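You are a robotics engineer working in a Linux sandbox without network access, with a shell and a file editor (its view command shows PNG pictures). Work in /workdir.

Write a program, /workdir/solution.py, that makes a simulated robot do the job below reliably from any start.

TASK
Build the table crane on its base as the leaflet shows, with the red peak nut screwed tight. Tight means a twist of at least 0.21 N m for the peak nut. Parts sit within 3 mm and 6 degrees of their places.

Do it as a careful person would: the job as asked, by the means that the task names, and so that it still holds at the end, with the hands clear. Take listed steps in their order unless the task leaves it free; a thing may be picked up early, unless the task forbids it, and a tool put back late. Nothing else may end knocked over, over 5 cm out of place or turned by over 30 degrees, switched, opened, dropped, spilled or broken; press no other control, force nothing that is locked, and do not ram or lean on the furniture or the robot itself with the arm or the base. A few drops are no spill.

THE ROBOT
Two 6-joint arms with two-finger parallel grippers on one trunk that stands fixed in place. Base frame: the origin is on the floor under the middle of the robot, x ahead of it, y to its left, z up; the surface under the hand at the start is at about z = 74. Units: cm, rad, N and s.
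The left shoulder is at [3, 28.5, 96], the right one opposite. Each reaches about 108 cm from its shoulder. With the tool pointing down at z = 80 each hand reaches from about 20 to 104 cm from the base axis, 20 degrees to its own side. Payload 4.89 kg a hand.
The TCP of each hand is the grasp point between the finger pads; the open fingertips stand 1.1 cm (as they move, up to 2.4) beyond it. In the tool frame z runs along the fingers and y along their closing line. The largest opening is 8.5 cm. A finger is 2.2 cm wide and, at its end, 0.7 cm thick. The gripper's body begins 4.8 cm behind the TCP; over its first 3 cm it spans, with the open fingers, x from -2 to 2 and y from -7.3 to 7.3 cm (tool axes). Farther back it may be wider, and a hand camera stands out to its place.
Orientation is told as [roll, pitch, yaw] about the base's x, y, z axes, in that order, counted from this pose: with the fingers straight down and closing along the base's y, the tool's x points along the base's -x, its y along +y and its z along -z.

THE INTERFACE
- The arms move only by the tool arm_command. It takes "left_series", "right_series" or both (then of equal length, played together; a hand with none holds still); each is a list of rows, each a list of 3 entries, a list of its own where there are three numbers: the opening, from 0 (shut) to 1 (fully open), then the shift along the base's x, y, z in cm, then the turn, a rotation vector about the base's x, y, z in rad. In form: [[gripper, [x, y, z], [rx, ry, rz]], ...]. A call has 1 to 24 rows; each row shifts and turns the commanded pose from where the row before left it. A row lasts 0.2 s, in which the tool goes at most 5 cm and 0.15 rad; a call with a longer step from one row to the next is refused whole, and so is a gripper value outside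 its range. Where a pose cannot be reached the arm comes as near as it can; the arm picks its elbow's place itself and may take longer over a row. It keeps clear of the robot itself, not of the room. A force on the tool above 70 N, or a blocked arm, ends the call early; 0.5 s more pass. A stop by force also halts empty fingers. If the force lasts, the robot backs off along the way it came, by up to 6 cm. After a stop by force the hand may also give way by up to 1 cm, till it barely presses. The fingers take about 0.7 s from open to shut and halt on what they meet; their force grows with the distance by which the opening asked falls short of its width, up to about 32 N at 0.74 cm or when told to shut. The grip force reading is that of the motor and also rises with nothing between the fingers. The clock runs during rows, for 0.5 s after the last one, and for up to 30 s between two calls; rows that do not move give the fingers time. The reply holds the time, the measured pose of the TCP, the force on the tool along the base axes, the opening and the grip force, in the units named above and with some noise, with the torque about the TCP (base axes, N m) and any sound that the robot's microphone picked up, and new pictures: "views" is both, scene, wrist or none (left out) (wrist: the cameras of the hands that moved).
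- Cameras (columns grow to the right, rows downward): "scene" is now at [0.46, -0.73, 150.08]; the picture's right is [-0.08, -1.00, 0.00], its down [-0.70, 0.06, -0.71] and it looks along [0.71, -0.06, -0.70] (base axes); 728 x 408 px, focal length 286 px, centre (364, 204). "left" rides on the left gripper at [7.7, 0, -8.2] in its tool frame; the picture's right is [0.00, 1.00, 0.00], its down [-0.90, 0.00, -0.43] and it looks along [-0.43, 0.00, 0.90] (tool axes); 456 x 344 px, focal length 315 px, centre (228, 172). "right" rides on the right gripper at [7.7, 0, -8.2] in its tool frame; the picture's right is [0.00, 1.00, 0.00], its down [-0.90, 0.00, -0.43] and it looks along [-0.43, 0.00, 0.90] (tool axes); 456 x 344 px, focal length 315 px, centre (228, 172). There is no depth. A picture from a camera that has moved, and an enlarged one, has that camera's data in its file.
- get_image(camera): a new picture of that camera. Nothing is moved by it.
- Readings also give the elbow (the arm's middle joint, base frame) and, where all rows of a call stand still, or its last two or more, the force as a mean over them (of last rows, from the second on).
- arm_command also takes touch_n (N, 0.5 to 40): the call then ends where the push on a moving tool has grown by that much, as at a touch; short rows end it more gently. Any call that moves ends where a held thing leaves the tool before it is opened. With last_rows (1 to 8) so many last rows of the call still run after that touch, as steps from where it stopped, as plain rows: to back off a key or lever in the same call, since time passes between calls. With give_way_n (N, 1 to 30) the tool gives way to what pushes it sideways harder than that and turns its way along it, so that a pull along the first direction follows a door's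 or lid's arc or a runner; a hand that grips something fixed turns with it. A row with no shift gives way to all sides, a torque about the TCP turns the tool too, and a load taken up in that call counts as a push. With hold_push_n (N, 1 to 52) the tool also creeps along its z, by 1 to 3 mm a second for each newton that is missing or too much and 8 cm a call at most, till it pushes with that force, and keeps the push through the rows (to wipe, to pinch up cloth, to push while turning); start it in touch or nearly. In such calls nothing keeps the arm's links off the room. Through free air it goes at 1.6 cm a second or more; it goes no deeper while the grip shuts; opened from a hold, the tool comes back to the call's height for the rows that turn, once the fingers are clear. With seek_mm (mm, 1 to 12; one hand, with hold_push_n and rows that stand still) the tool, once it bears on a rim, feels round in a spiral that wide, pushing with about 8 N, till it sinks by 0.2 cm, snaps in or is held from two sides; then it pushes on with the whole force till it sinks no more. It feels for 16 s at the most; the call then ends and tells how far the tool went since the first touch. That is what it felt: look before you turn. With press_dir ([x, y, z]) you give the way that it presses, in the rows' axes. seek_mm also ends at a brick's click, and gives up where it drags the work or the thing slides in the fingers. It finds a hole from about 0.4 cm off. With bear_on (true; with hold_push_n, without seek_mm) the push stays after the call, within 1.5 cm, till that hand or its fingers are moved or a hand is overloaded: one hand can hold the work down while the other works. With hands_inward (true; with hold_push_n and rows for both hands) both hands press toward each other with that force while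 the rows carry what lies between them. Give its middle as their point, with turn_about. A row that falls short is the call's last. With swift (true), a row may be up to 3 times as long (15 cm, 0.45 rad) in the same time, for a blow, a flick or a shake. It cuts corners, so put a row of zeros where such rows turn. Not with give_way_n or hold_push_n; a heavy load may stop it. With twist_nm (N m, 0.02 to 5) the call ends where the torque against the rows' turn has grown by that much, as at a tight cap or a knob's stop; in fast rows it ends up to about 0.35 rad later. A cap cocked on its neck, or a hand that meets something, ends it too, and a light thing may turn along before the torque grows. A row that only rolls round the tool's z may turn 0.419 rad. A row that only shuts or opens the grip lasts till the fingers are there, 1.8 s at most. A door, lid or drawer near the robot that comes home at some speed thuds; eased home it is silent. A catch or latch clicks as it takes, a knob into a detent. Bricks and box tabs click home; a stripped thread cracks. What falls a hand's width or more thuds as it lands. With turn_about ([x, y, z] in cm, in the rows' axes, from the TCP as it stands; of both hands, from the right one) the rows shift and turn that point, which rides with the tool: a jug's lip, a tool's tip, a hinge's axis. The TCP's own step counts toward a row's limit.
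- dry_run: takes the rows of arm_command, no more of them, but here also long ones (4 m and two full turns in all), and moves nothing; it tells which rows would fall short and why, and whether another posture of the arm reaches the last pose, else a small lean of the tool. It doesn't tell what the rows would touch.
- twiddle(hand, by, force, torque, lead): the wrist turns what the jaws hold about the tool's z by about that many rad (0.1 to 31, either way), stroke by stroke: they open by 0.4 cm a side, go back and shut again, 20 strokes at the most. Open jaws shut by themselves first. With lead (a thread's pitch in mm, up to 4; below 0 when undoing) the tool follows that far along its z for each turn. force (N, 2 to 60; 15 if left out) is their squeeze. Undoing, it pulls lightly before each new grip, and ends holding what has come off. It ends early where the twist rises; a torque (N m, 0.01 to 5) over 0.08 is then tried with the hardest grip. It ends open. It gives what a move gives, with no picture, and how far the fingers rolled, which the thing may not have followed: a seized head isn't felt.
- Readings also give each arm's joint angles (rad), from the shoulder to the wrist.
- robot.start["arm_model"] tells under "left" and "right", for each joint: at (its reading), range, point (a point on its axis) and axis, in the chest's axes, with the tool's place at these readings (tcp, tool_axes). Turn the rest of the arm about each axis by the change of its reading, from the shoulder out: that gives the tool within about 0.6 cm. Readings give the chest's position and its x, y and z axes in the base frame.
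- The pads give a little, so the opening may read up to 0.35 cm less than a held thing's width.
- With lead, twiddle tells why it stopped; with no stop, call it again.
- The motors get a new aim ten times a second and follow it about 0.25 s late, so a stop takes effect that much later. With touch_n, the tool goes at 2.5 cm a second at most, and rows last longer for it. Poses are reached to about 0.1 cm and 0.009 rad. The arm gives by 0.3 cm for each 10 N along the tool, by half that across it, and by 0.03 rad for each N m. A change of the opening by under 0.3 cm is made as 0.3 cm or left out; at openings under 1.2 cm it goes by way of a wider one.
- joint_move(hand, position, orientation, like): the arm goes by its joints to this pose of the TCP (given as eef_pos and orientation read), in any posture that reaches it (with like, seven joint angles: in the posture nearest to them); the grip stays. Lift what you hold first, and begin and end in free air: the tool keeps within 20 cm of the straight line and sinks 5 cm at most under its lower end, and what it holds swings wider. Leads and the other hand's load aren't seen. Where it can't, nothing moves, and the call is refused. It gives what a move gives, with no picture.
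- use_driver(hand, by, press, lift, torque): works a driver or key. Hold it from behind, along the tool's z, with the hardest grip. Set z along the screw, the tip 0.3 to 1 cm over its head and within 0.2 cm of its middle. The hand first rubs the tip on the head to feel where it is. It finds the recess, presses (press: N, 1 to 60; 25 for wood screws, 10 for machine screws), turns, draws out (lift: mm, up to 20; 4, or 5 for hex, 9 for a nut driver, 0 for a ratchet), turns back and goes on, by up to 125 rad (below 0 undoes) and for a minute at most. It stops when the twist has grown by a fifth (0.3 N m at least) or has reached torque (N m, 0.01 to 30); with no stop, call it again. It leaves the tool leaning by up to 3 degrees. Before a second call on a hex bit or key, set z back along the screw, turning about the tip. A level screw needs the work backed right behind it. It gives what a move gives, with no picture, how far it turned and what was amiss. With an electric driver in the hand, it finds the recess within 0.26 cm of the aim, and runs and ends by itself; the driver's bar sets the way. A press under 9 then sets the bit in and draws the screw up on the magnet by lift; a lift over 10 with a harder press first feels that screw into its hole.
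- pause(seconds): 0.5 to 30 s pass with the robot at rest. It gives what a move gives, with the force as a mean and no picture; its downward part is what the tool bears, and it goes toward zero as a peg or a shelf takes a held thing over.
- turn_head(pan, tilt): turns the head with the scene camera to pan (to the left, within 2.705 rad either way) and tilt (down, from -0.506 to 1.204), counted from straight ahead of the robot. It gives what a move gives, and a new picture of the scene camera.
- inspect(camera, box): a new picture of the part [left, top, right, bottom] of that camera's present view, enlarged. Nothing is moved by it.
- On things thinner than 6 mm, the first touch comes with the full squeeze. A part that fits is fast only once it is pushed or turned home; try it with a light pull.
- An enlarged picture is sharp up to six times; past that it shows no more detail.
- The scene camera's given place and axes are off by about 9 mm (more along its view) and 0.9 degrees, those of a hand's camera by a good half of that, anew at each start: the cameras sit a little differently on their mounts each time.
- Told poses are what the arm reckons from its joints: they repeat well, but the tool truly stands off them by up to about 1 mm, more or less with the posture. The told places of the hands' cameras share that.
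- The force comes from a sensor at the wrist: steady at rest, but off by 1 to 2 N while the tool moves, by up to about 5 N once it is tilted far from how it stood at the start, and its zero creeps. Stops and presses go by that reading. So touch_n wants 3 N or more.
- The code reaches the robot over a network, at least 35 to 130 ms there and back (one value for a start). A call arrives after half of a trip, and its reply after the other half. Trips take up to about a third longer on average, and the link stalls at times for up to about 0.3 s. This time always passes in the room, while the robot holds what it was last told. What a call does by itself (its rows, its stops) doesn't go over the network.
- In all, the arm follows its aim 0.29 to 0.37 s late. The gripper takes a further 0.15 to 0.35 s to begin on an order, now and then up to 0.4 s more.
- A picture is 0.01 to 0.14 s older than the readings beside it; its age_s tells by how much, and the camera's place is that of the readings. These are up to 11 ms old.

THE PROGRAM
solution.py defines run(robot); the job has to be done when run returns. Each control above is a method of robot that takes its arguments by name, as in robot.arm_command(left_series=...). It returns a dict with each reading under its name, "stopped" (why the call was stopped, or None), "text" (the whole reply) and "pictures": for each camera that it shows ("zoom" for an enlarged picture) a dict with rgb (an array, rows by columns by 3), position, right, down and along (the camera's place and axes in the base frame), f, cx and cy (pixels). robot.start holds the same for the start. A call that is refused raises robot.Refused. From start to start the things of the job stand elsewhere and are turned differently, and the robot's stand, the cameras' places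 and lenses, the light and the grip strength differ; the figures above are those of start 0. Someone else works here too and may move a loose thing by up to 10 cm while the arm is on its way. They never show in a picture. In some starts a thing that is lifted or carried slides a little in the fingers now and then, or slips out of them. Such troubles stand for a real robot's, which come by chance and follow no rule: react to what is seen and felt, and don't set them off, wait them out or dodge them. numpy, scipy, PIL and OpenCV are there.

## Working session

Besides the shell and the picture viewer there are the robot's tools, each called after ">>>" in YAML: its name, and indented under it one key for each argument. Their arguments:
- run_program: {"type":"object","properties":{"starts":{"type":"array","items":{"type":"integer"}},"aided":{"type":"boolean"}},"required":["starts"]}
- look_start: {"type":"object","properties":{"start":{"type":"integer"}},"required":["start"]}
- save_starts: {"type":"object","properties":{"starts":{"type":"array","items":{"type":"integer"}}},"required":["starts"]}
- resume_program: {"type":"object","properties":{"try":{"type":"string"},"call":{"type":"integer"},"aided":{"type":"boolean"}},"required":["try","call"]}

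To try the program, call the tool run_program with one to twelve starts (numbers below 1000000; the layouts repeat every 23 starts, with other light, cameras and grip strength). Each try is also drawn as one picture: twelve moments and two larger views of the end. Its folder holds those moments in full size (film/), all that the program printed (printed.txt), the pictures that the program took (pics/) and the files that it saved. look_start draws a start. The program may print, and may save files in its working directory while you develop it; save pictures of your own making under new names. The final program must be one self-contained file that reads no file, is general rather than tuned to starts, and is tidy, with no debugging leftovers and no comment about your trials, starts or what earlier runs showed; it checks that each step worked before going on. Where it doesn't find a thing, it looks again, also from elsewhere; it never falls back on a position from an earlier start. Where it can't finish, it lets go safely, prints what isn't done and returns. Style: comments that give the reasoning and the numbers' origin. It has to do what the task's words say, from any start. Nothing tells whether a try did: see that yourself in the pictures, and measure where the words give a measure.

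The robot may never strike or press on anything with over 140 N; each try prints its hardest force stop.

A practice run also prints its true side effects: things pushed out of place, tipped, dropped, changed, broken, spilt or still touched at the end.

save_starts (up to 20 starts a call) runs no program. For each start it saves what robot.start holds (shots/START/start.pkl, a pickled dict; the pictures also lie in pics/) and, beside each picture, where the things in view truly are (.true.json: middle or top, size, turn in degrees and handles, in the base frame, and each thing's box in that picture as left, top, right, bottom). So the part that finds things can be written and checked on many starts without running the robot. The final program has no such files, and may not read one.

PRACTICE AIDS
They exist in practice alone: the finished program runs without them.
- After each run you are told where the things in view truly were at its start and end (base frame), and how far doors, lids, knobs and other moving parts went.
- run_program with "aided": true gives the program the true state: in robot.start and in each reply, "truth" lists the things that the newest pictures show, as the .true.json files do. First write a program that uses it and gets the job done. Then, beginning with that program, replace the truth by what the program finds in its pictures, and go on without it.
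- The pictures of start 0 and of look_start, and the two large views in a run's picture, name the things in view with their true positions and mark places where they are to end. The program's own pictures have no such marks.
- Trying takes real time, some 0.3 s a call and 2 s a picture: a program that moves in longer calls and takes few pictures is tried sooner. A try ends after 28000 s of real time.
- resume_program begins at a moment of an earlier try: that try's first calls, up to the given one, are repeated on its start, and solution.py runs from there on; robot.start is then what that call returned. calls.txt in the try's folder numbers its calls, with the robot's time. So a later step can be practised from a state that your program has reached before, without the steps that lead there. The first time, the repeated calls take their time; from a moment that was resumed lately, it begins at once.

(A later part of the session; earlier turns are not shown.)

```bash
cd /workdir; ls; wc -l src/*.py; cat build.sh; cat src/f_plan.py
```

```text
build.sh
dev
keep
pics
runs
shots
solution.py
src
src_017
start0
tr.py
x.sh
   125 src/a_head.py
   224 src/b_kit.py
   153 src/c_body.py
   190 src/d_world.py
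   104 src/e_hand.py
   504 src/f_plan.py
   235 src/g_view.py
   311 src/h_search.py
   440 src/i_watch.py
   446 src/j_build.py
  2732 total
#!/bin/bash
# joins the sections into one program
cat /workdir/src/[a-z]_*.py > /workdir/dev/crane.py
# ------------------------------------------------------------------ planning

MOST_TILT = 62 * DEG    # beyond this the wrist comes down to the table
LEAST_SPARE = .5        # stretch kept in hand, as the elbow is slow near straight
WAY_ROOM = 1.3          # room kept on the way between places
LOOSE_HEIGHT = 6.6      # the tallest loose part
CARRY = 3.              # what one more carry costs, as against a poor grip or a tilted hand
SAG = 1.                # with the room on a way, this allows for a part that slides 1.5 cm in the fingers
LIFT = 2.5              # height above a grip or a place at which a way begins or ends


def tilts(tools):
    return np.arccos(np.clip(-tools[..., 2, 2], -1, 1))


def level_pads(shape, tools, roll=0.):
    """Whether the pads close about level.  A round part would roll away from others; one with flat sides may lie askew."""
    return np.abs(tools[:, 2, 1]) < (.14 if shape.round else .72) + roll


def backed(tools, distance):
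    """Open hands drawn back from a part: straight up, or along the pads where these are more than 15 degrees askew."""
    y = tools[..., :3, 1]
    return shifted(tools, distance * unit(UP - y * y[..., 2:] * (np.abs(y[..., 2:]) > .27)))


def arm_line(arm, A, B):
    """Poses from A to B with the last joint turning evenly, so that it never meets its end stop."""
    roll = arm.rolls(np.array([A, B]))
    angle = abs(roll[1] - roll[0]) + 1.2 * length(A[:3, 2] - B[:3, 2])
    t = np.linspace(0, 1, int(max(apart(A, B)[0] / 1.2, angle / .07)) + 2)
    mixed = np.multiply.outer(1 - t, A) + np.multiply.outer(t, B)
    return arm.tools(mixed[:, :3, 3], unit(mixed[:, :3, 2]), roll[0] * (1 - t) + roll[1] * t)


def find_way(world, arm, A, B, gap, things, load=None):
    """Legs of a short, free way from A to B, or None.

    If it can, it passes above any loose part, as one may have been moved, and allows for a held part that slides or slips out.
    """
    return way_above(world, arm, A, B, gap, things, load, LOOSE_HEIGHT) or way_above(world, arm, A, B, gap, things, load, 0)


def way_above(world, arm, A, B, gap, things, load, height):
    ends, wary = np.array([A, B]), bool(height) and load is not None

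    def rooms(tools, floor=0.):
        return np.array([world.hand_room(arm, shifted(tools, -sag * UP), gap, things, load, floor - sag) for sag in [0] + [SAG] * wary])

    end_room, end_spare = rooms(ends)[:, None], min(arm.spare(ends).min(), LEAST_SPARE) - .05
    rolls = arm.rolls(ends)
    # A part that slipped out beyond the table's front edge would be lost.
    least_x = min(*ends[:, 0, 3], *world.spots[:, 0]) - 2 if wary else 0
    known = {}

    def free(P, Q):
        key = P.tobytes() + Q.tobytes()
        if key not in known:
            leg = arm_line(arm, P, Q)
            known[key] = None
            if arm.spare(leg).min() > end_spare and leg[:, 0, 3].min() > least_x:
                # Near its ends a way can't have more room than they have.
                away = np.linalg.norm(leg[:, None, :3, 3] - ends[:, :3, 3], axis=2)
                needed = np.minimum(WAY_ROOM, (np.minimum(end_room - .1, .6) + .07 * away).min(2))
                floor = np.clip(1.5 * (np.linalg.norm(leg[:, None, :2, 3] - ends[:, :2, 3], axis=2).min(1) - 5), 0, height)
                if all((rooms(leg[k], floor[k]) >= needed[:, k]).all() for k in (slice(2, None, 5), slice(None))):
                    known[key] = leg
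        return known[key]

    def corner(k, d, tilt=1.):
        """End k shifted by d, with that share of its tilt, and drawn in toward the shoulder as far as the reach demands."""
        p = ends[k, :3, 3] + d - np.arange(0, 25, 1.5)[:, None] * unit((ends[k, :3, 3] - arm.root) * [1, 1, 0])
        tools = arm.tools(p, np.tile(unit(ends[k, :3, 2] * [tilt, tilt, 1]), (len(p), 1)), np.full(len(p), rolls[k]))
        return tools[np.argmax(arm.spare(tools) > LEAST_SPARE + .3)]

    def ways():
        yield [A, B]
        low = min(A[2, 3], B[2, 3])
        levels = world.table + np.array([7, 10, 13, 17, 22, 28, 34, 40, 47])
        for z in levels[levels > low + 1]:
            above = [corner(k, (z - T[2, 3]) * UP) if z > T[2, 3] + .5 else T for k, T in enumerate(ends)]
            yield from ([A, above[0], B], [A, above[1], B], [A, *above, B])
        # A hand that is tilted far may have to be righted before it can swing round.
        for z in levels[levels > low + 4][::2]:
            above = [corner(k, max(z - T[2, 3], 0) * UP) for k, T in enumerate(ends)]
            righted = [corner(k, max(z - T[2, 3], 0) * UP, .4) for k, T in enumerate(ends)]
            yield [A, above[0], *righted, above[1], B]
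        # Out from under the jib, or round the tower: corners drawn by lot.
        lots = np.random.default_rng(0)
        exits = [[corner(k, d) for d in lots.uniform([-16, -16, 0], [8, 16, 14], (40, 3))] for k in (0, 1)]
        exits = [[T] + [Q for Q in drawn if free(*[(T, Q), (Q, T)][k]) is not None][:6]
                 for k, (T, drawn) in enumerate(zip(ends, exits))]
        for P, Q, z in itertools.product(*exits, levels[[3, 6, 8]]):
            above = [corner(k, T[:3, 3] - ends[k, :3, 3] + max(z - T[2, 3], 0) * UP) for k, T in enumerate((P, Q))]
            yield [A, P, *above, Q, B]

    for stops in ways():
        pairs = [(P, Q) for P, Q in zip(stops, stops[1:]) if sum(apart(P, Q)) > 1e-3] or [(A, B)]
        if all(free(P, Q) is not None for P, Q in pairs):
            return [free(P, Q) for P, Q in pairs]
    return None


def stance_costs(world, arm, shape, T, grips, things, rise, rolls=(0,), shut_cost=.6, seating=False):
    """For each grip on a part at T: the cost of the best tool pose (inf if there is none), and that pose.

    The hand has to be free to rise that far from it.  A roll tips the hand about its x axis for more reach;
    the part then rights itself between the closing pads.  shut_cost is paid where the way straight up is barred.
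    For seating a part, the fingers need room also while they are closed on it: their tips then stand out farther.
    """
    tips = [pose([0, 0, fingertip(g.width) - .5]) for g in grips]
    rolled = np.array([[g.tool @ tip @ pose([0, 0, -g.width / 2 * abs(a)], turn([a, 0, 0])) @ inverse(tip)
                        for a in rolls] for g, tip in zip(grips, tips)])
    tools = (T @ shape.alike[None, :, None] @ rolled[:, None]).reshape(-1, 4, 4)
    count = len(shape.alike) * len(rolls)
    roll = np.abs(np.resize(rolls, len(tools)))
    ok = (tilts(tools) < MOST_TILT) & level_pads(shape, tools, roll)
    cost = np.full(len(tools), np.inf)
    high = [t for t in things if t.middle[2] > world.table + LOOSE_HEIGHT]
    for gap in {g.open for g in grips}:
        i = np.flatnonzero(ok & np.repeat([g.open == gap for g in grips], count))
        spare = np.minimum(arm.spare(tools[i]), arm.spare(shifted(tools[i], rise * UP)))
        i, spare = i[spare > LEAST_SPARE], spare[spare > LEAST_SPARE]
        room = np.full(len(i), np.inf)
        for up, closed in [(0, 0), (rise / 2, 0), (rise, 0)] + [(0, 2 * SLACK)] * seating:
            if len(i):
                room = np.minimum(room, world.hand_room(arm, backed(tools[i], up), gap - closed, things))
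                i, spare, room = i[room > .15], spare[room > .15], room[room > .15]
        if len(i):
            shut = np.min([world.hand_room(arm, shifted(tools[i], up * UP), gap, high) for up in (7, 12, 17, 22)], 0) < .8
            cost[i] = (.8 * tilts(tools[i]) ** 2 + 8 * roll[i] + .6 * np.maximum(0, 1 - room / .6) + np.where(shut, shut_cost, 0)
                       + .4 * np.maximum(0, 1 - spare / 2.5) + .03 * arm.rolls(tools[i]) ** 2
                       + .5 * world.blocks_view(shifted(tools[i], rise * UP), high))
    cost, tools = cost.reshape(len(grips), count), tools.reshape(len(grips), count, 4, 4)
    best = cost.argmin(1)
    return cost.min(1), tools[np.arange(len(grips)), best]


def cheapest(options):
    return min(cost.min() for cost, _ in options.values())


class Move:
    """One carry: a hand takes a part with a grip at pick and lets go of it at place; if final, that is on the crane.

    A move without a place is a rough pinch, after which the part is set down as well as may be.
    """

    def __init__(self, cost, hand, thing, grip, pick, place, final):
        self.cost, self.hand, self.thing, self.grip = cost, hand, thing, grip
        self.pick, self.place, self.final = pick, place, final


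class Planner:
    def __init__(self, world, hands):
        self.world, self.hands = world, hands
        self.cleared = {}    # for each part, where it lay when it was last found to stay within reach
        self.failed = []     # tool poses at which something went wrong

    def next_move(self):
        """The next carry: one that tidies up or makes room for later steps if that is needed, else one that serves this step."""
        world, number, step = self.world, len(self.world.crane), self.world.step
        for thing in world.loose():
            thing.vague |= sum(length(tool[:3, 3] - thing.middle) < 3 for tool in self.failed) > 2
        for thing in world.awkward():
            move = None if thing.vague else self.put_aside(thing)
            move = move or self.pinch(thing) or self.make_room(thing)
            if move:
                return move
        # The base can be taken by its spigot until the first mast covers that.
        move = number in (1, MAST) and self.bring_base() or step.name in ('mast', 'deck', 'jib') and self.rescue()
        if move:
            return move
        places = self.places(number, world.things)
        picks = {thing: self.picks(thing, world.others(thing)) for thing in world.loose(step.name)}
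        moves = [move for thing in picks for move in self.direct(thing, picks[thing], places)]
        for move in sorted(moves, key=lambda move: move.cost)[:6]:
            if self.passable(move, picks[move.thing], step.depth + 1):
                return move
        # Either the place is hemmed in, or the parts lie badly.
        least = cheapest(self.places(number, world.others(*world.loose())))
        if np.isinf(least):
            raise Stuck("no hand reaches the %s's place" % step.name)
        if cheapest(places) > least + 1:
            thing = min(world.loose(), key=lambda t: length(t.middle - world.place[:3, 3]) - t.shape.radius)
            move = self.put_aside(thing) or self.pinch(thing)
            if move:
                return move
        for thing in picks:
            move = self.detour(thing, picks[thing], places) or self.make_room(thing) or self.pinch(thing)
            if move:
                return move
        raise Stuck(('no hand can take the %s to its place' if picks else 'the %s is nowhere to be seen') % step.name)

    def passable(self, move, picks, rise):
        """Whether there are ways to the part and on to its place.  If there is none to it, that pick is struck off."""
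        world, hand, shape, above = self.world, move.hand, move.thing.shape, backed(move.pick, LIFT)
        if not find_way(world, hand.arm, hand.rest, above, move.grip.open, world.things):
            costs, tools = picks[hand]
            costs[np.abs(tools - move.pick)[:, :3, :3].max((1, 2)) < .1] = np.inf
            return False
        return bool(find_way(world, hand.arm, above, shifted(move.place, rise * UP), move.grip.width,
                             world.others(move.thing), carried(shape, move.grip.tool)))

    def places(self, number, things, crane=None):
        """Options to put in the part with this number.  The wrist turns the nut, so that has to be held from straight above."""
        step, part = self.world.steps[number - 1], (crane or self.world.foreseen())[number]
        return self.options(part.shape, part.pose, things, step.depth + 1, .01 if step.name == 'nut' else math.pi, seating=True)

    def put_aside(self, thing):
        """A move to a spot where a part can be had when its turn comes."""
        world, number = self.world, last_turn(thing.shape)
        ahead = world.foreseen()[len(world.crane):number]
        places = self.places(number, world.others(*world.loose()) + ahead)
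        return self.detour(thing, self.picks(thing, world.others(thing)), places, ahead)

    def rescue(self):
        """A move for a part that the growing crane would shut in."""
        world = self.world
        for thing in world.loose():
            number = last_turn(thing.shape)
            if number > len(world.crane) and length(thing.middle - self.cleared.get(thing, 0)) > .5:
                gone = [t for t in world.loose() if last_turn(t.shape) < number]
                then = world.others(thing, *gone) + world.foreseen()[len(world.crane):number]
                self.cleared[thing] = thing.middle
                # A grip that only just works may not work by then; at a cost of 1.3 the hand is tilted by about 50 degrees.
                now = cheapest(self.picks(thing, world.others(thing, *gone)))
                fair = self.within_reach(thing, then, max(1.3, now + .5))
                move = None if fair else self.put_aside(thing) or self.make_room(thing)
                if move:
                    del self.cleared[thing]
                    return move
        return None

    def within_reach(self, thing, things, limit=np.inf):
        """Whether a hand can take a part, at less than that cost, and bring it out."""
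        for hand, (cost, tools) in self.picks(thing, things).items():
            for k in np.argsort(cost)[:2]:
                grip = thing.shape.grips[k]
                if cost[k] < limit and find_way(self.world, hand.arm, shifted(tools[k], LIFT * UP), hand.rest, grip.width,
                                              things, carried(thing.shape, grip.tool)):
                    return True
        return False

    def make_room(self, thing):
        """A move that takes a neighbour away, if neighbours are what keeps the hands off a part."""
        world = self.world
        gaps = {t: world.part_room(thing, [t]) + length(t.middle - thing.middle) / 5 for t in world.loose() if t is not thing}
        near = sorted((t for t in gaps if gaps[t] < 6), key=gaps.get)
        if self.within_reach(thing, world.others(thing)) or not self.within_reach(thing, world.others(thing, *near)):
            return None
        alone = [t for t in near if self.within_reach(thing, world.others(thing, t))]
        return next(filter(None, map(self.put_aside, alone + near)), None)

    def bring_base(self):
        """A move that slides the base, as little as may be, to where the hands reach all of the crane."""
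< truncated lines 285-291 >
...seen(shifted(T, [margin, 0, 0]))
            return all(cheapest(self.places(n, fixed + crane[:n], crane)) < 1.1 for n in (10, 13, 15, 14, 11, 12))

        def in_the_way(shift):
            path = [Thing(base.shape, shifted(base.pose, t * shift)) for t in np.linspace(0, 1, int(length(shift)) + 2)[1:]]
            return [t for t in world.others(*world.crane) if world.part_room(t, path) < min(.8, world.part_room(t, [base]) - .05)]

        if serves(base.pose, 1.5):
            return None
        shifts = grid(np.arange(-19.5, 1, 1.5), np.arange(-15, 16, 1.5), (0,))
        # Putting a part out of the way counts as much as 4 cm more of sliding.
        blocks = [in_the_way(shift) for shift in shifts]
        for k in np.argsort([length(shift) + 4 * len(things) for shift, things in zip(shifts, blocks)]):
            T = shifted(base.pose, shifts[k])
            if not set(blocks[k]) & set(fixed) and serves(T, 2.5) and serves(T, 1.5):
                if blocks[k]:
                    move = self.put_aside(blocks[k][0])
                else:
                    things = world.others(base)
                    picks = self.picks(base, things)
                    hand = min(picks, key=lambda h: picks[h][0].min())
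                    best = picks[hand][0].argmin()
                    pick = picks[hand][1][best]
                    move = Move(0, hand, base, base.shape.grips[best], pick, shifted(pick, shifts[k]), False)
                if move and np.isfinite(move.cost):
                    return move
        return None

    def options(self, shape, T, things, rise=LIFT, pitch=math.pi, **more):
        """For each hand, the cost of every grip on a part at T, and the tool poses."""
        ks = [k for k, g in enumerate(shape.grips) if g.pitch <= pitch]
        found = {}
        for hand in self.hands:
            cost, tools = np.full(len(shape.grips), np.inf), np.zeros((len(shape.grips), 4, 4))
            cost[ks], tools[ks] = stance_costs(self.world, hand.arm, shape, T, [shape.grips[k] for k in ks], things, rise, **more)
            found[hand] = (cost + self.penalties(tools), tools)
        return found

    def picks(self, thing, things):
        """Options to take a part where it is, with rolled hands if no level hand does well."""
        found = self.options(thing.shape, thing.pose, things)
        if cheapest(found) > .8:
            found = self.options(thing.shape, thing.pose, things, rolls=np.arange(-15, 16, 5) * DEG)
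        own = np.array([g.cost for g in thing.shape.grips])
        return {hand: (cost + own, tools) for hand, (cost, tools) in found.items()}

    def direct(self, thing, picks, places):
        """Moves that take a part to its place with one grip, the best first."""
        moves = []
        for hand in self.hands:
            cost = picks[hand][0] + places[hand][0]
            moves += [Move(cost[k], hand, thing, thing.shape.grips[k], picks[hand][1][k], places[hand][1][k], True)
                      for k in np.argsort(cost)[:4] if np.isfinite(cost[k])]
        return sorted(moves, key=lambda move: move.cost)

    def free_spots(self, thing, things, count=14):
        """Well spaced spots on the table; first those with much room that are near the part, in easy reach and clear of the edge."""
        points = np.c_[self.world.spots, np.full(len(self.world.spots), self.world.table)]
        room = np.full(len(points), 9. + thing.shape.radius)
        for other in things:
            room = np.minimum(room, np.linalg.norm(points[:, None, :2] - other.balls[0][:, ::3, :2], axis=2).min(1))
        merit = (room - .08 * np.linalg.norm(points - thing.middle, axis=1) - .15 * np.maximum(points[:, 0] - 74, 0)
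                 - .6 * self.world.risk(thing.shape, points))
        spots = []
        while len(spots) < count and merit.max() > -np.inf:
            spots.append(points[merit.argmax()])
            merit[np.linalg.norm(points - spots[-1], axis=1) < 6] = -np.inf
        return spots

    def detour(self, thing, picks, places, ahead=()):
        """A move that sets a part down where, or as, it is fewer carries from its place.

        ahead: parts of the crane that will stand by then.
        """
        shape, world = thing.shape, self.world
        own = np.array([g.cost for g in shape.grips])
        levels = np.array([rest_costs(shape, k) for k in range(len(shape.rests))])
        # What is still to pay once the part is held with a grip: its place, or another rest and so on.
        onward = {hand: places[hand][0] + own for hand in self.hands}
        for _ in shape.rests:
            from_rest = (levels + np.minimum(*onward.values())).min(1)
            by_table = (levels + from_rest[:, None]).min(0) + own + CARRY
            onward = {hand: np.minimum(cost, by_table) for hand, cost in onward.items()}
        now, then = world.others(thing), world.others(thing) + list(ahead)
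        ideals = (levels + np.minimum(*(cost for cost, _ in picks.values()))).min(1) + from_rest
        spots = self.free_spots(thing, then)
        best = None
        for r in np.argsort(ideals):
            for rank, spot in enumerate(spots):
                if np.isinf(ideals[r]) or best and best.cost < ideals[r] + .15 * rank:
                    break
                for yaw in np.arange(0, 360, 30) * DEG:
                    T = lying(shape, shape.rests[r], yaw, spot)
                    if world.part_room(Thing(shape, T), then) < 1.5:
                        continue
                    cost, hand, k, tool = self.best_stance(shape, T, now, levels[r], {h: picks[h][0] for h in picks})
                    if np.isfinite(cost) and not (best and cost + from_rest[r] > best.cost):
                        cost += self.best_stance(shape, T, then, levels[r], onward, shut_cost=5)[0] + .05 * rank
                        move = Move(cost, hand, thing, shape.grips[k], picks[hand][1][k], tool, False)
                        if cost < (best.cost if best else np.inf) and self.passable(move, picks, LIFT):
                            best = move
        return best

    def pinch(self, thing):
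        """A move that takes a part anyhow, when none of its own grips leads anywhere."""
        world, grips = self.world, list_pinches(thing)
        for k in range(0, min(len(grips), 1500), 150):
            moves = []
            for hand in self.hands:
                costs, tools = stance_costs(world, hand.arm, thing.shape, thing.pose, grips[k:k + 150], world.things, LIFT)
                moves += [Move(cost + grip.cost, hand, thing, grip, tool, None, False)
                          for cost, grip, tool in zip(costs + self.penalties(tools), grips[k:], tools) if np.isfinite(cost)]
            for move in sorted(moves, key=lambda move: move.cost)[:12]:
                # Should the part slip out, the pads mustn't shut on something else.
                arm, gaps = move.hand.arm, np.arange(0, move.grip.width, 1.5)
                if (all(world.hand_room(arm, move.pick[None], gap, world.others(thing))[0] > -.3 for gap in gaps)
                        and find_way(world, arm, move.hand.rest, backed(move.pick, LIFT), move.grip.open, world.things)):
                    return move
        return None

    def way_in(self, hand, place):
        """A level leg, just over the table, that takes the held part away from the edge and leaves a way on to place; or None."""
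        world, arm, thing, things = self.world, hand.arm, hand.holds, self.world.others(hand.holds)
        start, shifts = shifted(hand.tool, .6 * UP), grid(np.arange(-16, 17, 2), np.arange(-16, 17, 2), (0,))
        gains = (world.risk(thing.shape, thing.middle[None]) - world.risk(thing.shape, thing.middle + shifts)
                 - .3 * np.linalg.norm(shifts, axis=1))
        for k in np.argsort(-gains)[:(gains > 2).sum()]:
            leg = line(start, shifted(start, shifts[k]))
            # The room has to grow with the distance from the start, and the leg mustn't end under the jib.
            room = world.hand_room(arm, np.r_[leg, shifted(leg[-1], np.outer([7, 14, 21], UP))], hand.gap, things, hand.load, -9)
            needed = np.minimum(WAY_ROOM, min(room[0] - .1, .6) + .035 * np.arange(len(room)))
            if ((room > needed).all() and arm.spare(leg).min() > LEAST_SPARE
                    and find_way(world, arm, shifted(leg[-1], LIFT * UP), place, hand.gap, things, hand.load)):
                return leg
        return None

    def way_down(self, hand):
        """The tool pose at which a hand sets down what it holds: in a rest, as near to one as the hand can turn it, or as it was."""
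        world, thing, things = self.world, hand.holds, self.world.others(hand.holds)
        shape, gap = thing.shape, hand.width + 2 * SLACK
        costs, downs = release_costs(shape, hand.grip[:3, :3])
        # Where the fingers stand out beyond the part, it has to fall the last bit.
        balls = hand_balls(gap)
        falls = (apply(hand.grip, balls[:, :3]) @ downs.T + balls[:, 3:]).max(0) + .25 - (shape.corners @ downs.T).max(0)
        falls, spots = np.maximum(falls, 0), self.free_spots(thing, things, 8)
        for k, spot in itertools.product(np.argsort(costs + 1.5 * falls)[:12], spots):
            poses = lying(shape, shape.lowered(downs[k]), np.arange(0, 360, 30) * DEG, spot + falls[k] * UP)
            tools = poses[[world.part_room(Thing(shape, T), things) > 2 for T in poses]] @ hand.grip
            tools = tools[hand.arm.spare(shifted(tools, 2 * LIFT * UP)) > 2] if len(tools) else tools
            for tool in sorted(tools, key=lambda T: apart(T, hand.tool)[1]):
                if (world.hand_room(hand.arm, shifted(tool, np.outer([0, LIFT, 9], UP)), gap, things).min() > .15
                        and find_way(world, hand.arm, shifted(hand.tool, LIFT * UP), shifted(tool, LIFT * UP), hand.gap, things, hand.load)):
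                    return tool
        return hand.origin

    def penalties(self, tools):
        """Tool poses at which something went wrong before are tried again only if nothing else is nearly as good."""
        return sum((np.abs(tools - tool)[:, :3] < [.3, .3, .3, 1.5]).all((1, 2)) for tool in self.failed)

    def best_stance(self, shape, T, things, least, dues, **more):
        """Tries the most promising grips on a part at T.  Gives cost (with its dues), hand, grip number and tool pose."""
        best = (np.inf, None, None, None)
        for hand in self.hands:
            promise = least + dues[hand]
            ks = [k for k in np.argsort(promise)[:6] if np.isfinite(promise[k])]
            if ks:
                cost, tools = stance_costs(self.world, hand.arm, shape, T, [shape.grips[k] for k in ks], things, LIFT, **more)
                cost += dues[hand][ks]
                if cost.min() < best[0]:
                    best = (cost.min(), hand, ks[cost.argmin()], tools[cost.argmin()])
        return best


def lying(shape, rest, yaw, spot):
    """The pose of a part in one of its rests, with its middle over a spot."""
    T = spin(yaw) @ rest
    return shifted(T, spot - apply(T, shape.middle[None])[..., 0, :] * [1, 1, 0])


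@functools.lru_cache(None)
def rest_costs(shape, number):
    """What each grip costs at the least on a part in one of its rests on an empty table."""
    costs = []
    for grip in shape.grips:
        tools = shape.rests[number] @ shape.alike @ grip.tool
        balls = hand_balls(grip.open)
        low = (apply(tools, balls[:, :3])[..., 2] - balls[:, 3]).min(1)
        ok = (tilts(tools) < MOST_TILT) & level_pads(shape, tools) & (low > .15)
        costs.append(np.where(ok, .8 * tilts(tools) ** 2, np.inf).min())
    return np.array(costs)


@functools.lru_cache(None)
def rest_dues(shape):
    """For each direction that points down in a rest: the angle to the nearest rest from which the part's own grips lead to its usual one."""
    grips = np.isfinite([rest_costs(shape, k) for k in range(len(shape.rests))])
    handy = shape.downs[np.linalg.matrix_power(grips @ grips.T, 4)[0]].reshape(-1, 3)
    return np.arccos(np.minimum(shape.downs.reshape(-1, 3) @ handy.T, 1).max(1))


def release_costs(shape, axes):
    """Costs of letting go of a part with one or another direction of it pointing down, and these directions.

    axes: the tool's, in the part's frame.  The part should be near a handy rest, and should lie low so that it can't fall far.
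    """
    t, a = grid(np.arange(0, 61, 10) * DEG, np.arange(0, 360, 15) * DEG)[23:].T
    rests = shape.downs.reshape(-1, 3)
    downs = np.vstack([rests, np.c_[np.sin(t) * np.cos(a), np.sin(t) * np.sin(a), np.cos(t)] @ axes.T])
    tilt, askew = (np.arccos(np.clip(x, -1, 1)) for x in (downs @ axes[:, 2], (downs @ rests.T).max(1)))
    height = ((shape.corners - shape.middle) @ downs.T).max(0)
    costs = 2 * (askew + rest_dues(shape)[(downs @ rests.T).argmax(1)]) + .3 * height + .3 * tilt ** 2
    return np.where(tilt < MOST_TILT, costs, np.inf), downs


def list_pinches(thing):
    """Grips on any two opposite patches of a part as it lies, the best first: firm, near its middle, and fit to right it."""
    shape, axes = thing.shape, thing.pose[:3, :3]
    skin, up = shape.skin[np.linalg.norm(shape.skin - shape.middle, axis=1) < 8] - shape.middle, axes[2]
    # The pads close level, or along one of the part's own axes.
    lines = np.vstack([spin(np.arange(0, 360, 20) * DEG)[:, :3, 0] @ axes, np.eye(3), -np.eye(3)])
    grips = []
    for y, pitch in itertools.product(lines[np.abs(lines @ up) < .72], np.array([0, -25, 25, -50, 50]) * DEG):
        z = turn(pitch * y) @ unit((y @ up) * y - up)
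        R = np.c_[np.cross(y, z), y, z]
        points, turning = skin @ R, release_costs(shape, R)[0].min()
        for x in np.arange(-5.6, 5.7, .7):
            strip = points[np.abs(points[:, 0] - x) < 1.1]
            for tip in strip[:, 2].min() + np.array([.7, 1.3, 2.2, 3.2, 4.4]) if len(strip) else ():
                under = strip[(strip[:, 2] < tip) & (strip[:, 2] > tip - 3.75)]
                low, high = under[:, 1].min(initial=0), under[:, 1].max(initial=0)
                one, other = under[under[:, 1] < low + .15, ::2], under[under[:, 1] > high - .15, ::2]
                if 1 < high - low < 7 and len(one) and len(other):
                    # How far the two patches face each other; the pads' friction holds an offset of a fifth of the width.
                    facing = np.minimum(one.max(0), other.max(0)) - np.maximum(one.min(0), other.min(0))
                    if facing.min() > -.2 * (high - low):
                        width = math.ceil(4 * (high - low)) / 4
                        tool = pose(shape.middle + R @ [x, (low + high) / 2, tip - fingertip(width)], R)
                        lever = length(np.vstack([one, other]).mean(0))
                        grips.append(Grip(tool, width, turning + .2 * lever - .7 * np.minimum(facing, 1).sum()))
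    return sorted(grips, key=lambda grip: grip.cost)
```

```bash
cd /workdir; cat src/j_build.py
```

```text
# ----------------------------------------------------------------- building

GENTLE = 30        # slows a straight move to 0.8 cm a second, so that a touch stops it within 0.2 cm
PITCH_MM = 1.25    # of the nut's thread, from how far it sinks in a turn
TORQUE = .27       # the task asks for 0.21 N m; the reading is off by up to 0.03
PATIENCE = 70      # the pieces of work and weighted troubles allowed for one step; picking up a fallen part takes about 5


class Builder:
    def __init__(self, robot):
        self.robot = robot
        # The last two come from a search that is left with nothing to choose from; a new look is the cure for that, too.
        self.mishaps = (Trouble, robot.Refused, ValueError, cv2.error)
        self.hands = [Hand(robot, side) for side in ('left', 'right')]
        self.world = World(74.)
        self.watcher = Watcher(self.world, self.hands)
        self.planner = Planner(self.world, self.hands)
        self.tight = False
        self.aim = np.eye(4)    # the tool pose at which a hand was last to take or seat a part
        self.unsure_at = None   # a point round which the table needs a new look
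        self.crane_unsure = False

    def build(self):
        """Does the next thing that needs doing, until all is done or one step has taken too much."""
        world, effort = self.world, collections.Counter()
        while True:
            number = len(world.crane)
            if effort[number] > PATIENCE:
                raise Stuck('step %d went wrong too often' % number)
            if self.tight and number <= NUT:
                raise Stuck('the tower has fallen with the jib screwed on')
            try:
                if not number:
                    self.watcher.get_bearings(.4 * math.sin(effort[0]))
                    self.unsure_at = world.crane[0].middle if self.watcher.missing() else None
                elif self.work():
                    return
            except self.mishaps as trouble:
                isinstance(trouble, Trouble) or note('CRASH', *__import__('traceback').format_exc().splitlines()[-9:])
                print('Step %d: %s.' % (number, trouble))
                effort[number] += getattr(trouble, 'weight', Trouble.weight)
                self.take_stock(trouble)
            effort[number] += 1

    def take_stock(self, trouble):
        """Notes what a trouble means for the steps that follow."""
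        tool = self.watcher.active.tool
        if isinstance(trouble, Dropped):
            self.forget(trouble.thing)
            # The hand stops up to 7 cm beyond where the part left it.
            self.crane_unsure = any(length((part.middle - self.unsure_at)[:2]) < part.shape.radius + 8 for part in self.world.crane[1:])
        elif not isinstance(trouble, Changed):
            self.planner.failed.append(self.aim)
        if self.unsure_at is None:
            self.unsure_at = (self.aim if apart(self.aim, tool)[0] < 15 else tool)[:3, 3]

    def forget(self, thing):
        self.unsure_at = thing.middle
        self.world.things = self.world.others(thing)

    def work(self):
        """Does one piece of work.  Gives whether the crane is finished."""
        world, watcher = self.world, self.watcher
        if watcher.active.holds:
            self.put_down(watcher.active, self.planner.way_down(watcher.active))
        elif self.crane_unsure:
            self.crane_unsure = False
            watcher.audit()
        elif self.unsure_at is not None:
            point, self.unsure_at = self.unsure_at, None
            watcher.look_round(point)
        elif len(world.crane) > NUT and not self.tight:
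            self.tighten()
            self.square_up()
        elif not world.step:
            self.square_up()
            return True
        elif not any(world.adopt(thing) for thing in world.loose()):
            self.carry(self.planner.next_move())
        return False

    def carry(self, move):
        note('move', move.hand.side, move.thing.shape.name, move.final, move.cost, move.grip.pitch / DEG, tilts(move.pick) / DEG, 'pinch' * (move.place is None))
        hand = move.hand
        self.take(move)
        if move.thing is self.world.crane[0]:
            self.slide(hand, move.place[:3, 3] - move.pick[:3, 3])
        elif move.place is None or move.final and hand.gap > move.grip.width + .12:
            # A part that reads too wide has jammed askew between the pads.  Like a pinched one, it needs a new grip.
            self.put_down(hand, self.planner.way_down(hand))
        elif move.final:
            self.draw_in(hand, shifted(move.place, (self.world.step.depth + 1) * UP))
            self.put_in(hand, move.place)
        else:
            self.draw_in(hand, shifted(move.place, LIFT * UP))
            self.put_down(hand, move.place)

    def draw_in(self, hand, place):
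        """A part isn't lifted high at the table's edge, where a fall would lose it; it is first taken farther in."""
        leg = self.planner.way_in(hand, place) if hand.holds.resting and hand.holds.bottom < self.world.table + .5 else None
        note('draw in', self.world.risk(hand.holds.shape, hand.holds.middle[None]), leg is not None and leg[-1, :3, 3] - leg[0, :3, 3])
        if leg is not None and hand.follow([line(hand.tool, leg[0]), leg], 2):
            raise Trouble('the %s hand was held up on its way in from the edge' % hand.side)

    def take(self, move):
        """Looks at a part from close by, goes round it, grips it and checks the grip's width."""
        world, watcher, hand, thing, grip = self.world, self.watcher, move.hand, move.thing, move.grip
        name, planned, self.aim = thing.shape.name, thing.pose, move.pick
        watcher.go(hand, watcher.vantage(hand, move.pick, grip.open, thing, apply(move.pick, [[0, 0, 1]])[0], (6, 9)), grip.open)
        views = [hand.look()]
        if watcher.refit(thing, views) is False and not thing.vague:
            self.lose(thing)
            raise Changed('the %s is no longer where it was' % name)
        if watcher.strike_missing(views, thing):
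            raise Changed('a part beside the %s is no longer where it was' % name)
        pick = thing.pose @ inverse(planned) @ move.pick
        if not self.suits(hand, pick, grip.open, world.others(thing)):
            raise Trouble('the %s lies otherwise than planned' % name)
        self.go_round(hand, pick, name)
        hand.set_gap(0)
        note('gap', hand.gap, grip.width)
        # The gap tells a part's width to within 0.06 cm; the cab's and the counterweights' sides differ by only 0.2.
        error = abs(hand.gap - grip.width)
        twins = [T for T in (thing.pose @ thing.shape.lookalikes)[1:]
                 if abs(np.ptp(apply(T, thing.shape.corners) @ pick[:3, 1]) - hand.gap) < error - .06]
        if hand.gap > EMPTY and (move.place is None or error < .35 and not (twins and error > .13)):
            hand.holds, hand.width, hand.origin = thing, hand.gap, hand.tool
            # The closing pads centre the part and square it to themselves; the rest of what the hand missed its aim by remains.
            miss = inverse(pick) @ hand.tool
            miss = pose(miss[:3, 3] * [1, 0, 1], turn(turn_vector(miss[:3, :3]) * [0, 1, 0]))
            hand.grip = inverse(thing.pose) @ hand.tool if move.place is None else grip.tool @ miss
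            return
        hand.set_gap(max(grip.open, hand.gap + 2 * SLACK))
        hand.straight(backed(hand.tool, LIFT))
        if twins and error < .5:
            sights = watcher.sights(views, thing)
            thing.pose = world.lay(thing.shape, max(twins, key=lambda T: judge(thing.shape, T, sights)[0])).pose
        else:
            self.lose(thing)
        raise Trouble('the %s is not as wide between the fingers as it should be' % name)

    def lose(self, thing):
        """Has a part looked for anew."""
        if thing in self.world.crane:
            self.crane_unsure = True
        else:
            self.forget(thing)

    def go_round(self, hand, tool, name):
        """Lowers the open fingers round a part, ready to stop at a touch."""
        above = backed(tool, LIFT)
        way = find_way(self.world, hand.arm, hand.tool, above, hand.gap, self.world.things)
        # Feeling for a touch makes the hand slow, so a long way is gone without.
        if not way or len(way) > 1:
            self.watcher.go(hand, above)
            way = []
        stopped = hand.follow(way + [line(above if way else hand.tool, tool)], touch_n=5)
        note('at pick', stopped, hand.tool[:3, 3] - tool[:3, 3])
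        if apart(hand.tool, tool)[0] > .3:
            hand.straight(backed(hand.tool, LIFT))
            raise Trouble('the hand did not get round the %s: %s' % (name, stopped))

    def suits(self, hand, T, gap, things):
        """Whether a hand can take up a pose, to within the models' doubt."""
        return hand.arm.spare(T[None])[0] > .1 and self.world.hand_room(hand.arm, T[None], gap, things)[0] > -.05

    def let_go(self, hand):
        hand.holds = None
        hand.set_gap(hand.width + 2 * SLACK)

    def look_back(self, hand, thing):
        """Draws the open hand away from a part and looks at it."""
        gap = hand.opening * FULL_GAP
        self.watcher.go(hand, self.watcher.vantage(hand, hand.tool, gap, thing, thing.middle, (6, 9)), lift=LIFT)
        return hand.look()

    def check_grip(self, hand, view):
        """Measures how the part sits in the fingers, where it may have slid or turned.  Gives whether that was clear."""
        watcher, thing = self.watcher, hand.holds
        sights = watcher.sights([view], thing)
        for last in (False, True):
            # The gripped faces leave the pads after 1.5 cm at the most; the nut's cap does so after 3.3.
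            score, T = find_in_hand(thing.shape, thing.pose, sights, 3.3 if hand.caught else 1.5)
            distance, angle = apart(T, thing.pose)
            note('in hand', thing.shape.name, score, *delta(hand.tool, T @ hand.grip), hand.gap)
            if last or score > GOOD and distance + 2 * angle < .18:
                break
            # Edges behind the part can feign a slide, so a second view with another background has to bear it out.
            watcher.go(hand, watcher.backdrop(hand), lift=LIFT)
            sights[0].view = copy.copy(view)
            sights[0].view.tool = hand.tool
            sights = watcher.sights([hand.look()], thing) + sights
        if score > GOOD:
            thing.pose, hand.grip = T, inverse(T) @ hand.tool
        return score > GOOD

    def put_down(self, hand, place):
        """Sets the held part on the table, with the tool about at place."""
        world, watcher, thing = self.world, self.watcher, hand.holds
        goal, self.aim = place @ inverse(hand.grip), place
        watcher.go(hand, shifted(place, LIFT * UP), lift=LIFT)
        view = hand.look()
        if watcher.strike_missing([view], thing):
            self.unsure_at = place[:3, 3]
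        clear = self.check_grip(hand, view)
        # A part that has turned in the fingers is levelled again, as far as the hand has room.
        if self.suits(hand, goal @ hand.grip, hand.width + 2 * SLACK, world.others(thing)):
            place = goal @ hand.grip
        if sum(apart(hand.tool, shifted(place, LIFT * UP))) > .3:
            watcher.go(hand, shifted(place, LIFT * UP))
        hand.straight(shifted(place, -.6 * UP), GENTLE / 1.5, touch_n=3)
        note('down', hand.tool[:3, 3] - place[:3, 3])
        if clear and thing.bottom > Thing(thing.shape, goal).bottom + .8:
            hand.straight(shifted(hand.tool, LIFT * UP))
            world.spots = world.spots[np.linalg.norm(world.spots - thing.middle[:2], axis=1) > 8]
            raise Changed('something is in the way where the %s was to be set down' % thing.shape.name)
        self.let_go(hand)
        laid = world.lay(thing.shape, thing.pose)
        thing.pose, thing.resting, thing.vague = laid.pose, laid.resting, False
        if not watcher.refit(thing, [self.look_back(hand, thing)]) or not thing.resting:
            self.forget(thing)

    def slide(self, hand, shift):
        """Slides the gripped base over the table."""
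        base, before = hand.holds, self.world.crane[0].pose
        try:
            hand.straight(shifted(hand.tool, shift), 8)
        except Dropped:
            print('The base has slipped out of the fingers.')
        self.let_go(hand)
        after, base.pose = upright(base.pose, self.world.table), before
        self.world.shift(base, after)
        self.crane_unsure = not self.watcher.check_built(base, self.watcher.sights([self.look_back(hand, base)], base))

    def put_in(self, hand, place):
        """Takes the held part to its place on the crane, seats it, lets go and checks that it sits."""
        world, watcher, thing, step = self.world, self.watcher, hand.holds, self.world.step
        below, clear, lift, self.aim = world.crane[step.on], step.depth + .7, LIFT, place
        # Of the part's poses that are alike, the one that will match its seat is kept.
        hand.grip = inverse(thing.shape.likest(inverse(hand.grip), inverse(place) @ world.place))
        thing.pose = hand.tool @ inverse(hand.grip)
        # A top that gives way takes its places outward, so a part that is eased in had better err to that side.
        outward = unit((world.place - world.crane[0].pose)[:3, 3] * [1, 1, 0]) * (not step.push)
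        # A nut that was caught by its cap hangs up to 3 cm lower, and still has to clear the stud.
        rise = LIFT + 1 + 3 * (step.name == 'nut')

        def goal(height=0.):
            return shifted(world.place @ hand.grip, height * UP)

        # The chamfers take up about 0.15 cm.  After a miss the hand feels round by that much: most of all along the pads,
        # where the part's place in the fingers is known least well.
        for along, across in ((0, 0), (.15, 0), (-.15, 0), (0, .12), (0, -.12), (.3, 0), (-.3, 0)):
            above = watcher.vantage(hand, goal(clear - LIFT), hand.gap, below, world.place[:3, 3], (rise, rise + 3))
            watcher.go(hand, above, lift=lift)
            sights, lift = [], 0
            for last in (False, True):
                view = hand.look()
                sights += watcher.sights([view], below)
                seen = watcher.check_built(below, sights)
                if seen is False or last and seen is None and below is world.crane[0]:
                    self.crane_unsure = True
                    raise Changed('the %s is not where it was' % below.shape.name)
                gauge = last and not step.push and Gauge(world, view)
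                hidden = last and world.blocks_view(hand.tool[None], world.others(thing))[0]
                if not hidden and not self.check_grip(hand, view):
                    raise Trouble('it is not clear how the %s sits in the fingers' % step.name)
                if hand.caught:
                    raise Changed('the %s has slipped down in the fingers' % step.name)
                if not all(self.suits(hand, goal(h), hand.width + gap, world.others(thing)) for h, gap in ((0, 0), (0, SLACK), (clear, 0))):
                    raise Trouble('as the %s sits in the fingers, the hand has no room at its place' % step.name)
                y = goal()[:3, 1]
                x = unit(np.cross(y, UP))
                tool = shifted(goal(), along * math.copysign(1, x @ outward) * x + across * y + .04 * outward)
                watcher.go(hand, shifted(tool, clear * UP))
            note('above', hand.tool[:3, 3] - tool[:3, 3])
            if self.ease_in(hand, step, tool, gauge) if gauge else self.push_in(hand, step, tool):
                break
            # A tower that has tipped is let back slowly.
            hand.straight(shifted(hand.tool, UP), GENTLE)
            hand.straight(shifted(tool, clear * UP), 4)
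        else:
            raise Trouble('the %s does not go in' % step.name)
        self.let_go(hand)
        thing.pose = shifted(world.place, THREAD * UP * (step.name == 'nut'))
        if step.name != 'nut':
            self.check_seated(hand, thing, below)
        if not world.adopt(thing):
            raise Trouble('the %s does not sit in its place' % step.name)

    def push_in(self, hand, step, tool):
        """Lowers the held part until the tool is at this pose or meets the step's force.  Gives whether it went all the way."""
        # The arm gives by 0.3 cm for each 10 N, so it aims that much lower, and by 0.2 cm more for the doubt in height.
        end = THREAD * (step.name == 'nut')
        hand.straight(shifted(tool, (end - .2 - .03 * step.push) * UP), GENTLE, touch_n=step.push)
        note('push', hand.tool[:3, 3] - tool[:3, 3])
        return hand.tool[2, 3] - tool[2, 3] < end + SEATED

    def ease_in(self, hand, step, tool, gauge):
        """Lowers a part to just above its seat.  Gives whether it went in.

        Beside the tower's axis the crane's top tips before the wrist feels a push.  So the part stops 0.35 cm past each
        point where it could catch, and the camera has to show that the top hasn't given way by nearly as much.
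        """
        # The hook's swivel meets the hole 3.65 cm above the seat.  Its plug may press the long jib all the way without harm.
        hook, most = step.name == 'hook', min(.22, gauge.lever * 4 * DEG)
        for height in (3.3, .05) if hook else (step.depth - .35, .15):
            stopped = hand.straight(shifted(tool, height * UP), GENTLE, touch_n=3)
            shift = gauge.read(hand.look())
            note('ease', height, stopped, hand.tool[:3, 3] - tool[:3, 3])
            if hook and height < 1 and not stopped and shift is not None and -shift[2] > most:
                # The jib ducks under 0.1 N, too little for the plug's chamfer to work.  Led round in a shrinking spiral,
                # the plug passes over the hole, and the jib rises round it.
                t = np.linspace(0, 1, 23)
                spiral = apply(spin(6 * math.pi * t), [.25 * gauge.outward])[:, 0] * (1 - t[:, None])
                stopped = hand.rows([(shift, np.zeros(3)) for shift in np.diff(spiral, axis=0, prepend=0, append=0)], touch_n=3)
                shift = gauge.read(hand.look())
                note('spiral', stopped, hand.tool[:3, 3] - tool[:3, 3])
            if stopped or shift is None or -shift[2] > most:
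                return False
            # Where the part has pushed the top aside, the hand takes that back, or the tower would rock when let go.
            tool = shifted(tool, -shift * [1, 1, 0] * (length(shift[:2]) > .08))
        if length(shift) > .1:
            hand.straight(shifted(hand.tool, -shift), GENTLE)
        return True

    def check_seated(self, hand, thing, below):
        """Looks how a part that was just let go sits; in doubt, again from both sides."""
        world, watcher, pushed = self.world, self.watcher, self.world.step.push
        views = [self.look_back(hand, thing)]
        # A part that was only eased in may lean in its pocket, which hardly shows along the jib.
        if not pushed:
            views += watcher.look_along(hand, thing.middle, world.place[:3, 1])
        for last, doubt, reaches in ((False, [.1, .1, .3, .03, .03, .05], (.3, .15, .1)), (True, LEANING / 3, (1, .7, .5, .3, .15, .1))):
            watcher.check_built(below, watcher.sights(views, below))
            sights = watcher.sights(views, thing)
            T = fit(thing.shape, world.place, sights, doubt, reaches)
            score = judge(thing.shape, T, sights, True)[0]
            rival = (0, T) if pushed else find_leaning(thing.shape, world.place, sights)
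            note('rival', score, rival[0], lean(rival[1]) / DEG)
            if rival[0] > score + .05:
                score, T = rival
            note('seated', thing.shape.name, score, judge(thing.shape, T, sights, True)[1], *delta(world.place, T))
            if last or score > GOOD + .1 and world.sits(thing.shape, T):
                break
            views += watcher.look_at(hand, thing.middle, 22, (1.3, .3), (-1.3, .3))
        thing.pose, thing.resting = T, False
        if score < GOOD:
            self.forget(thing)
            self.crane_unsure = True
            raise Changed('the %s is not to be seen in its place' % thing.shape.name)

    def reach_nut(self):
        """Brings open fingers round the nut's ring from straight above."""
        world, watcher, (jib, nut) = self.world, self.watcher, self.world.crane[JIB:NUT + 1]
        options = self.planner.options(nut.shape, nut.pose, world.others(nut), LIFT, .01)
        own = np.array([grip.cost for grip in nut.shape.grips])
        hand = min(self.hands, key=lambda h: (options[h][0] + own).min() - (h is watcher.active))
        k = (options[hand][0] + own).argmin()
        if np.isinf(options[hand][0][k]):
            raise Stuck('no hand reaches the nut')
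        self.aim, grip, before = options[hand][1][k], nut.shape.grips[k], nut.pose
        watcher.go(hand, shifted(self.aim, 5 * UP), grip.open)
        if watcher.check_built(jib, watcher.sights([hand.look()], jib)) is False:
            self.crane_unsure = True
            raise Changed('the jib is not where it was')
        self.go_round(hand, shifted(self.aim, (nut.pose - before)[:3, 3] * [1, 1, 0]), 'nut')
        hand.width = grip.width
        return hand

    def tighten(self):
        """Screws the nut down until the twist rises, and checks that it is then on its seat."""
        world, watcher, hand = self.world, self.watcher, self.watcher.active
        jib, nut = world.crane[JIB:NUT + 1]
        if length(hand.tool[:3, 3] - nut.middle) > 2 or tilts(hand.tool) > 3 * DEG:
            hand = self.reach_nut()
        above_nut = hand.tool[2, 3] - nut.pose[2, 3]
        # The thread takes about 38 rad.  The wrist drifts as it twiddles, so it is centred again every 9 rad.
        for _ in range(7):
            hand.straight(pose(nut.pose[:3, 3] + above_nut * UP, swing(hand.tool[:3, 2], -UP) @ hand.tool[:3, :3]), 4)
            reply = hand.read(self.robot.twiddle(hand=hand.side, by=9., lead=PITCH_MM, torque=TORQUE))
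            hand.opening = hand.gap / FULL_GAP
            views, seat_z = [hand.look()], seat(STEPS[NUT - 1], jib.pose)[2, 3]
            nut.pose = upright(nut.pose, max(nut.pose[2, 3] - reply['fingers rolled'] * PITCH_MM / 20 / math.pi, seat_z))
            if watcher.check_built(nut, watcher.sights(views, nut)) is False:
                world.crane = world.crane[:NUT]
                self.forget(nut)
                raise Changed('the nut is not on its stud')
            height = nut.pose[2, 3] - seat_z
            note('twiddle', reply['stopped'], reply['fingers rolled'], height, reply[hand.side + '_torque'], hand.tool[:3, 3] - nut.pose[:3, 3])
            if 'torque' in (reply['stopped'] or ''):
                self.tight = height < SEATED
                if self.tight:
                    nut.pose = seat(STEPS[NUT - 1], jib.pose)
                    break
                # It binds above its seat, so it is eased by a quarter turn to let it settle.
                hand.read(self.robot.twiddle(hand=hand.side, by=-1.5))
        hand.straight(shifted(hand.tool, LIFT * UP))
        if not self.tight:
            raise Stuck('the nut does not get tight')

    def square_up(self):
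        """Checks the crane and turns the jib back in line with the base.  Tightening twists the tower by the play of its joints."""
        world, (base, jib) = self.world, (self.world.crane[0], self.world.crane[JIB])
        for last in (False, False, True):
            self.watcher.audit()
            twist = heading(inverse(base.pose) @ jib.pose)
            note('twist', twist / DEG, (inverse(base.pose) @ jib.pose)[:3, 3], turn_vector((inverse(base.pose) @ jib.pose)[:3, :3]) / DEG)
            # 0.4 degrees are 1.2 mm at the jib's tip.
            if abs(twist) < .4 * DEG or last:
                return
            hand = self.reach_nut()
            hand.set_gap(0)
            # The pads take up 0.2 degrees.  The twist limit is far under what would undo the nut.
            back = turn(-(twist + math.copysign(.2 * DEG, twist)) * UP)
            hand.straight(turned_about(hand.tool, jib.pose[:3, 3], back), 8, twist_nm=.1)
            self.let_go(hand)
            hand.straight(shifted(hand.tool, LIFT * UP))
            deck = world.crane[JIB - 1]
            world.shift(deck, turned_about(deck.pose, jib.pose[:3, 3], turn(-twist * UP)))

    def withdraw(self):
        """Sets down what is in the fingers, at worst where the hand is, and takes the hands away from the table."""
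        hand = self.watcher.active
        for last in (False, False, True):
            try:
                if hand.holds and last:
                    hand.straight(shifted(hand.tool, (self.world.table - hand.holds.bottom) * UP), 10, touch_n=3)
                    self.let_go(hand)
                elif hand.holds:
                    self.put_down(hand, self.planner.way_down(hand))
                self.watcher.go(hand, hand.rest, lift=LIFT)
                return
            except self.mishaps as trouble:
                print('Drawing back: %s.' % trouble)


def run(robot):
    builder = Builder(robot)
    try:
        builder.build()
        print('The crane is built and its nut is tight.')
    except Trouble as trouble:
        left = [step.name for step in STEPS[max(len(builder.world.crane) - 1, 0):]]
        print('Gave up: %s. Not built in: %s. The nut is %s.'
              % (trouble, ', '.join(left) or 'nothing', 'tight' if builder.tight else 'not tight'))
    builder.withdraw()
```

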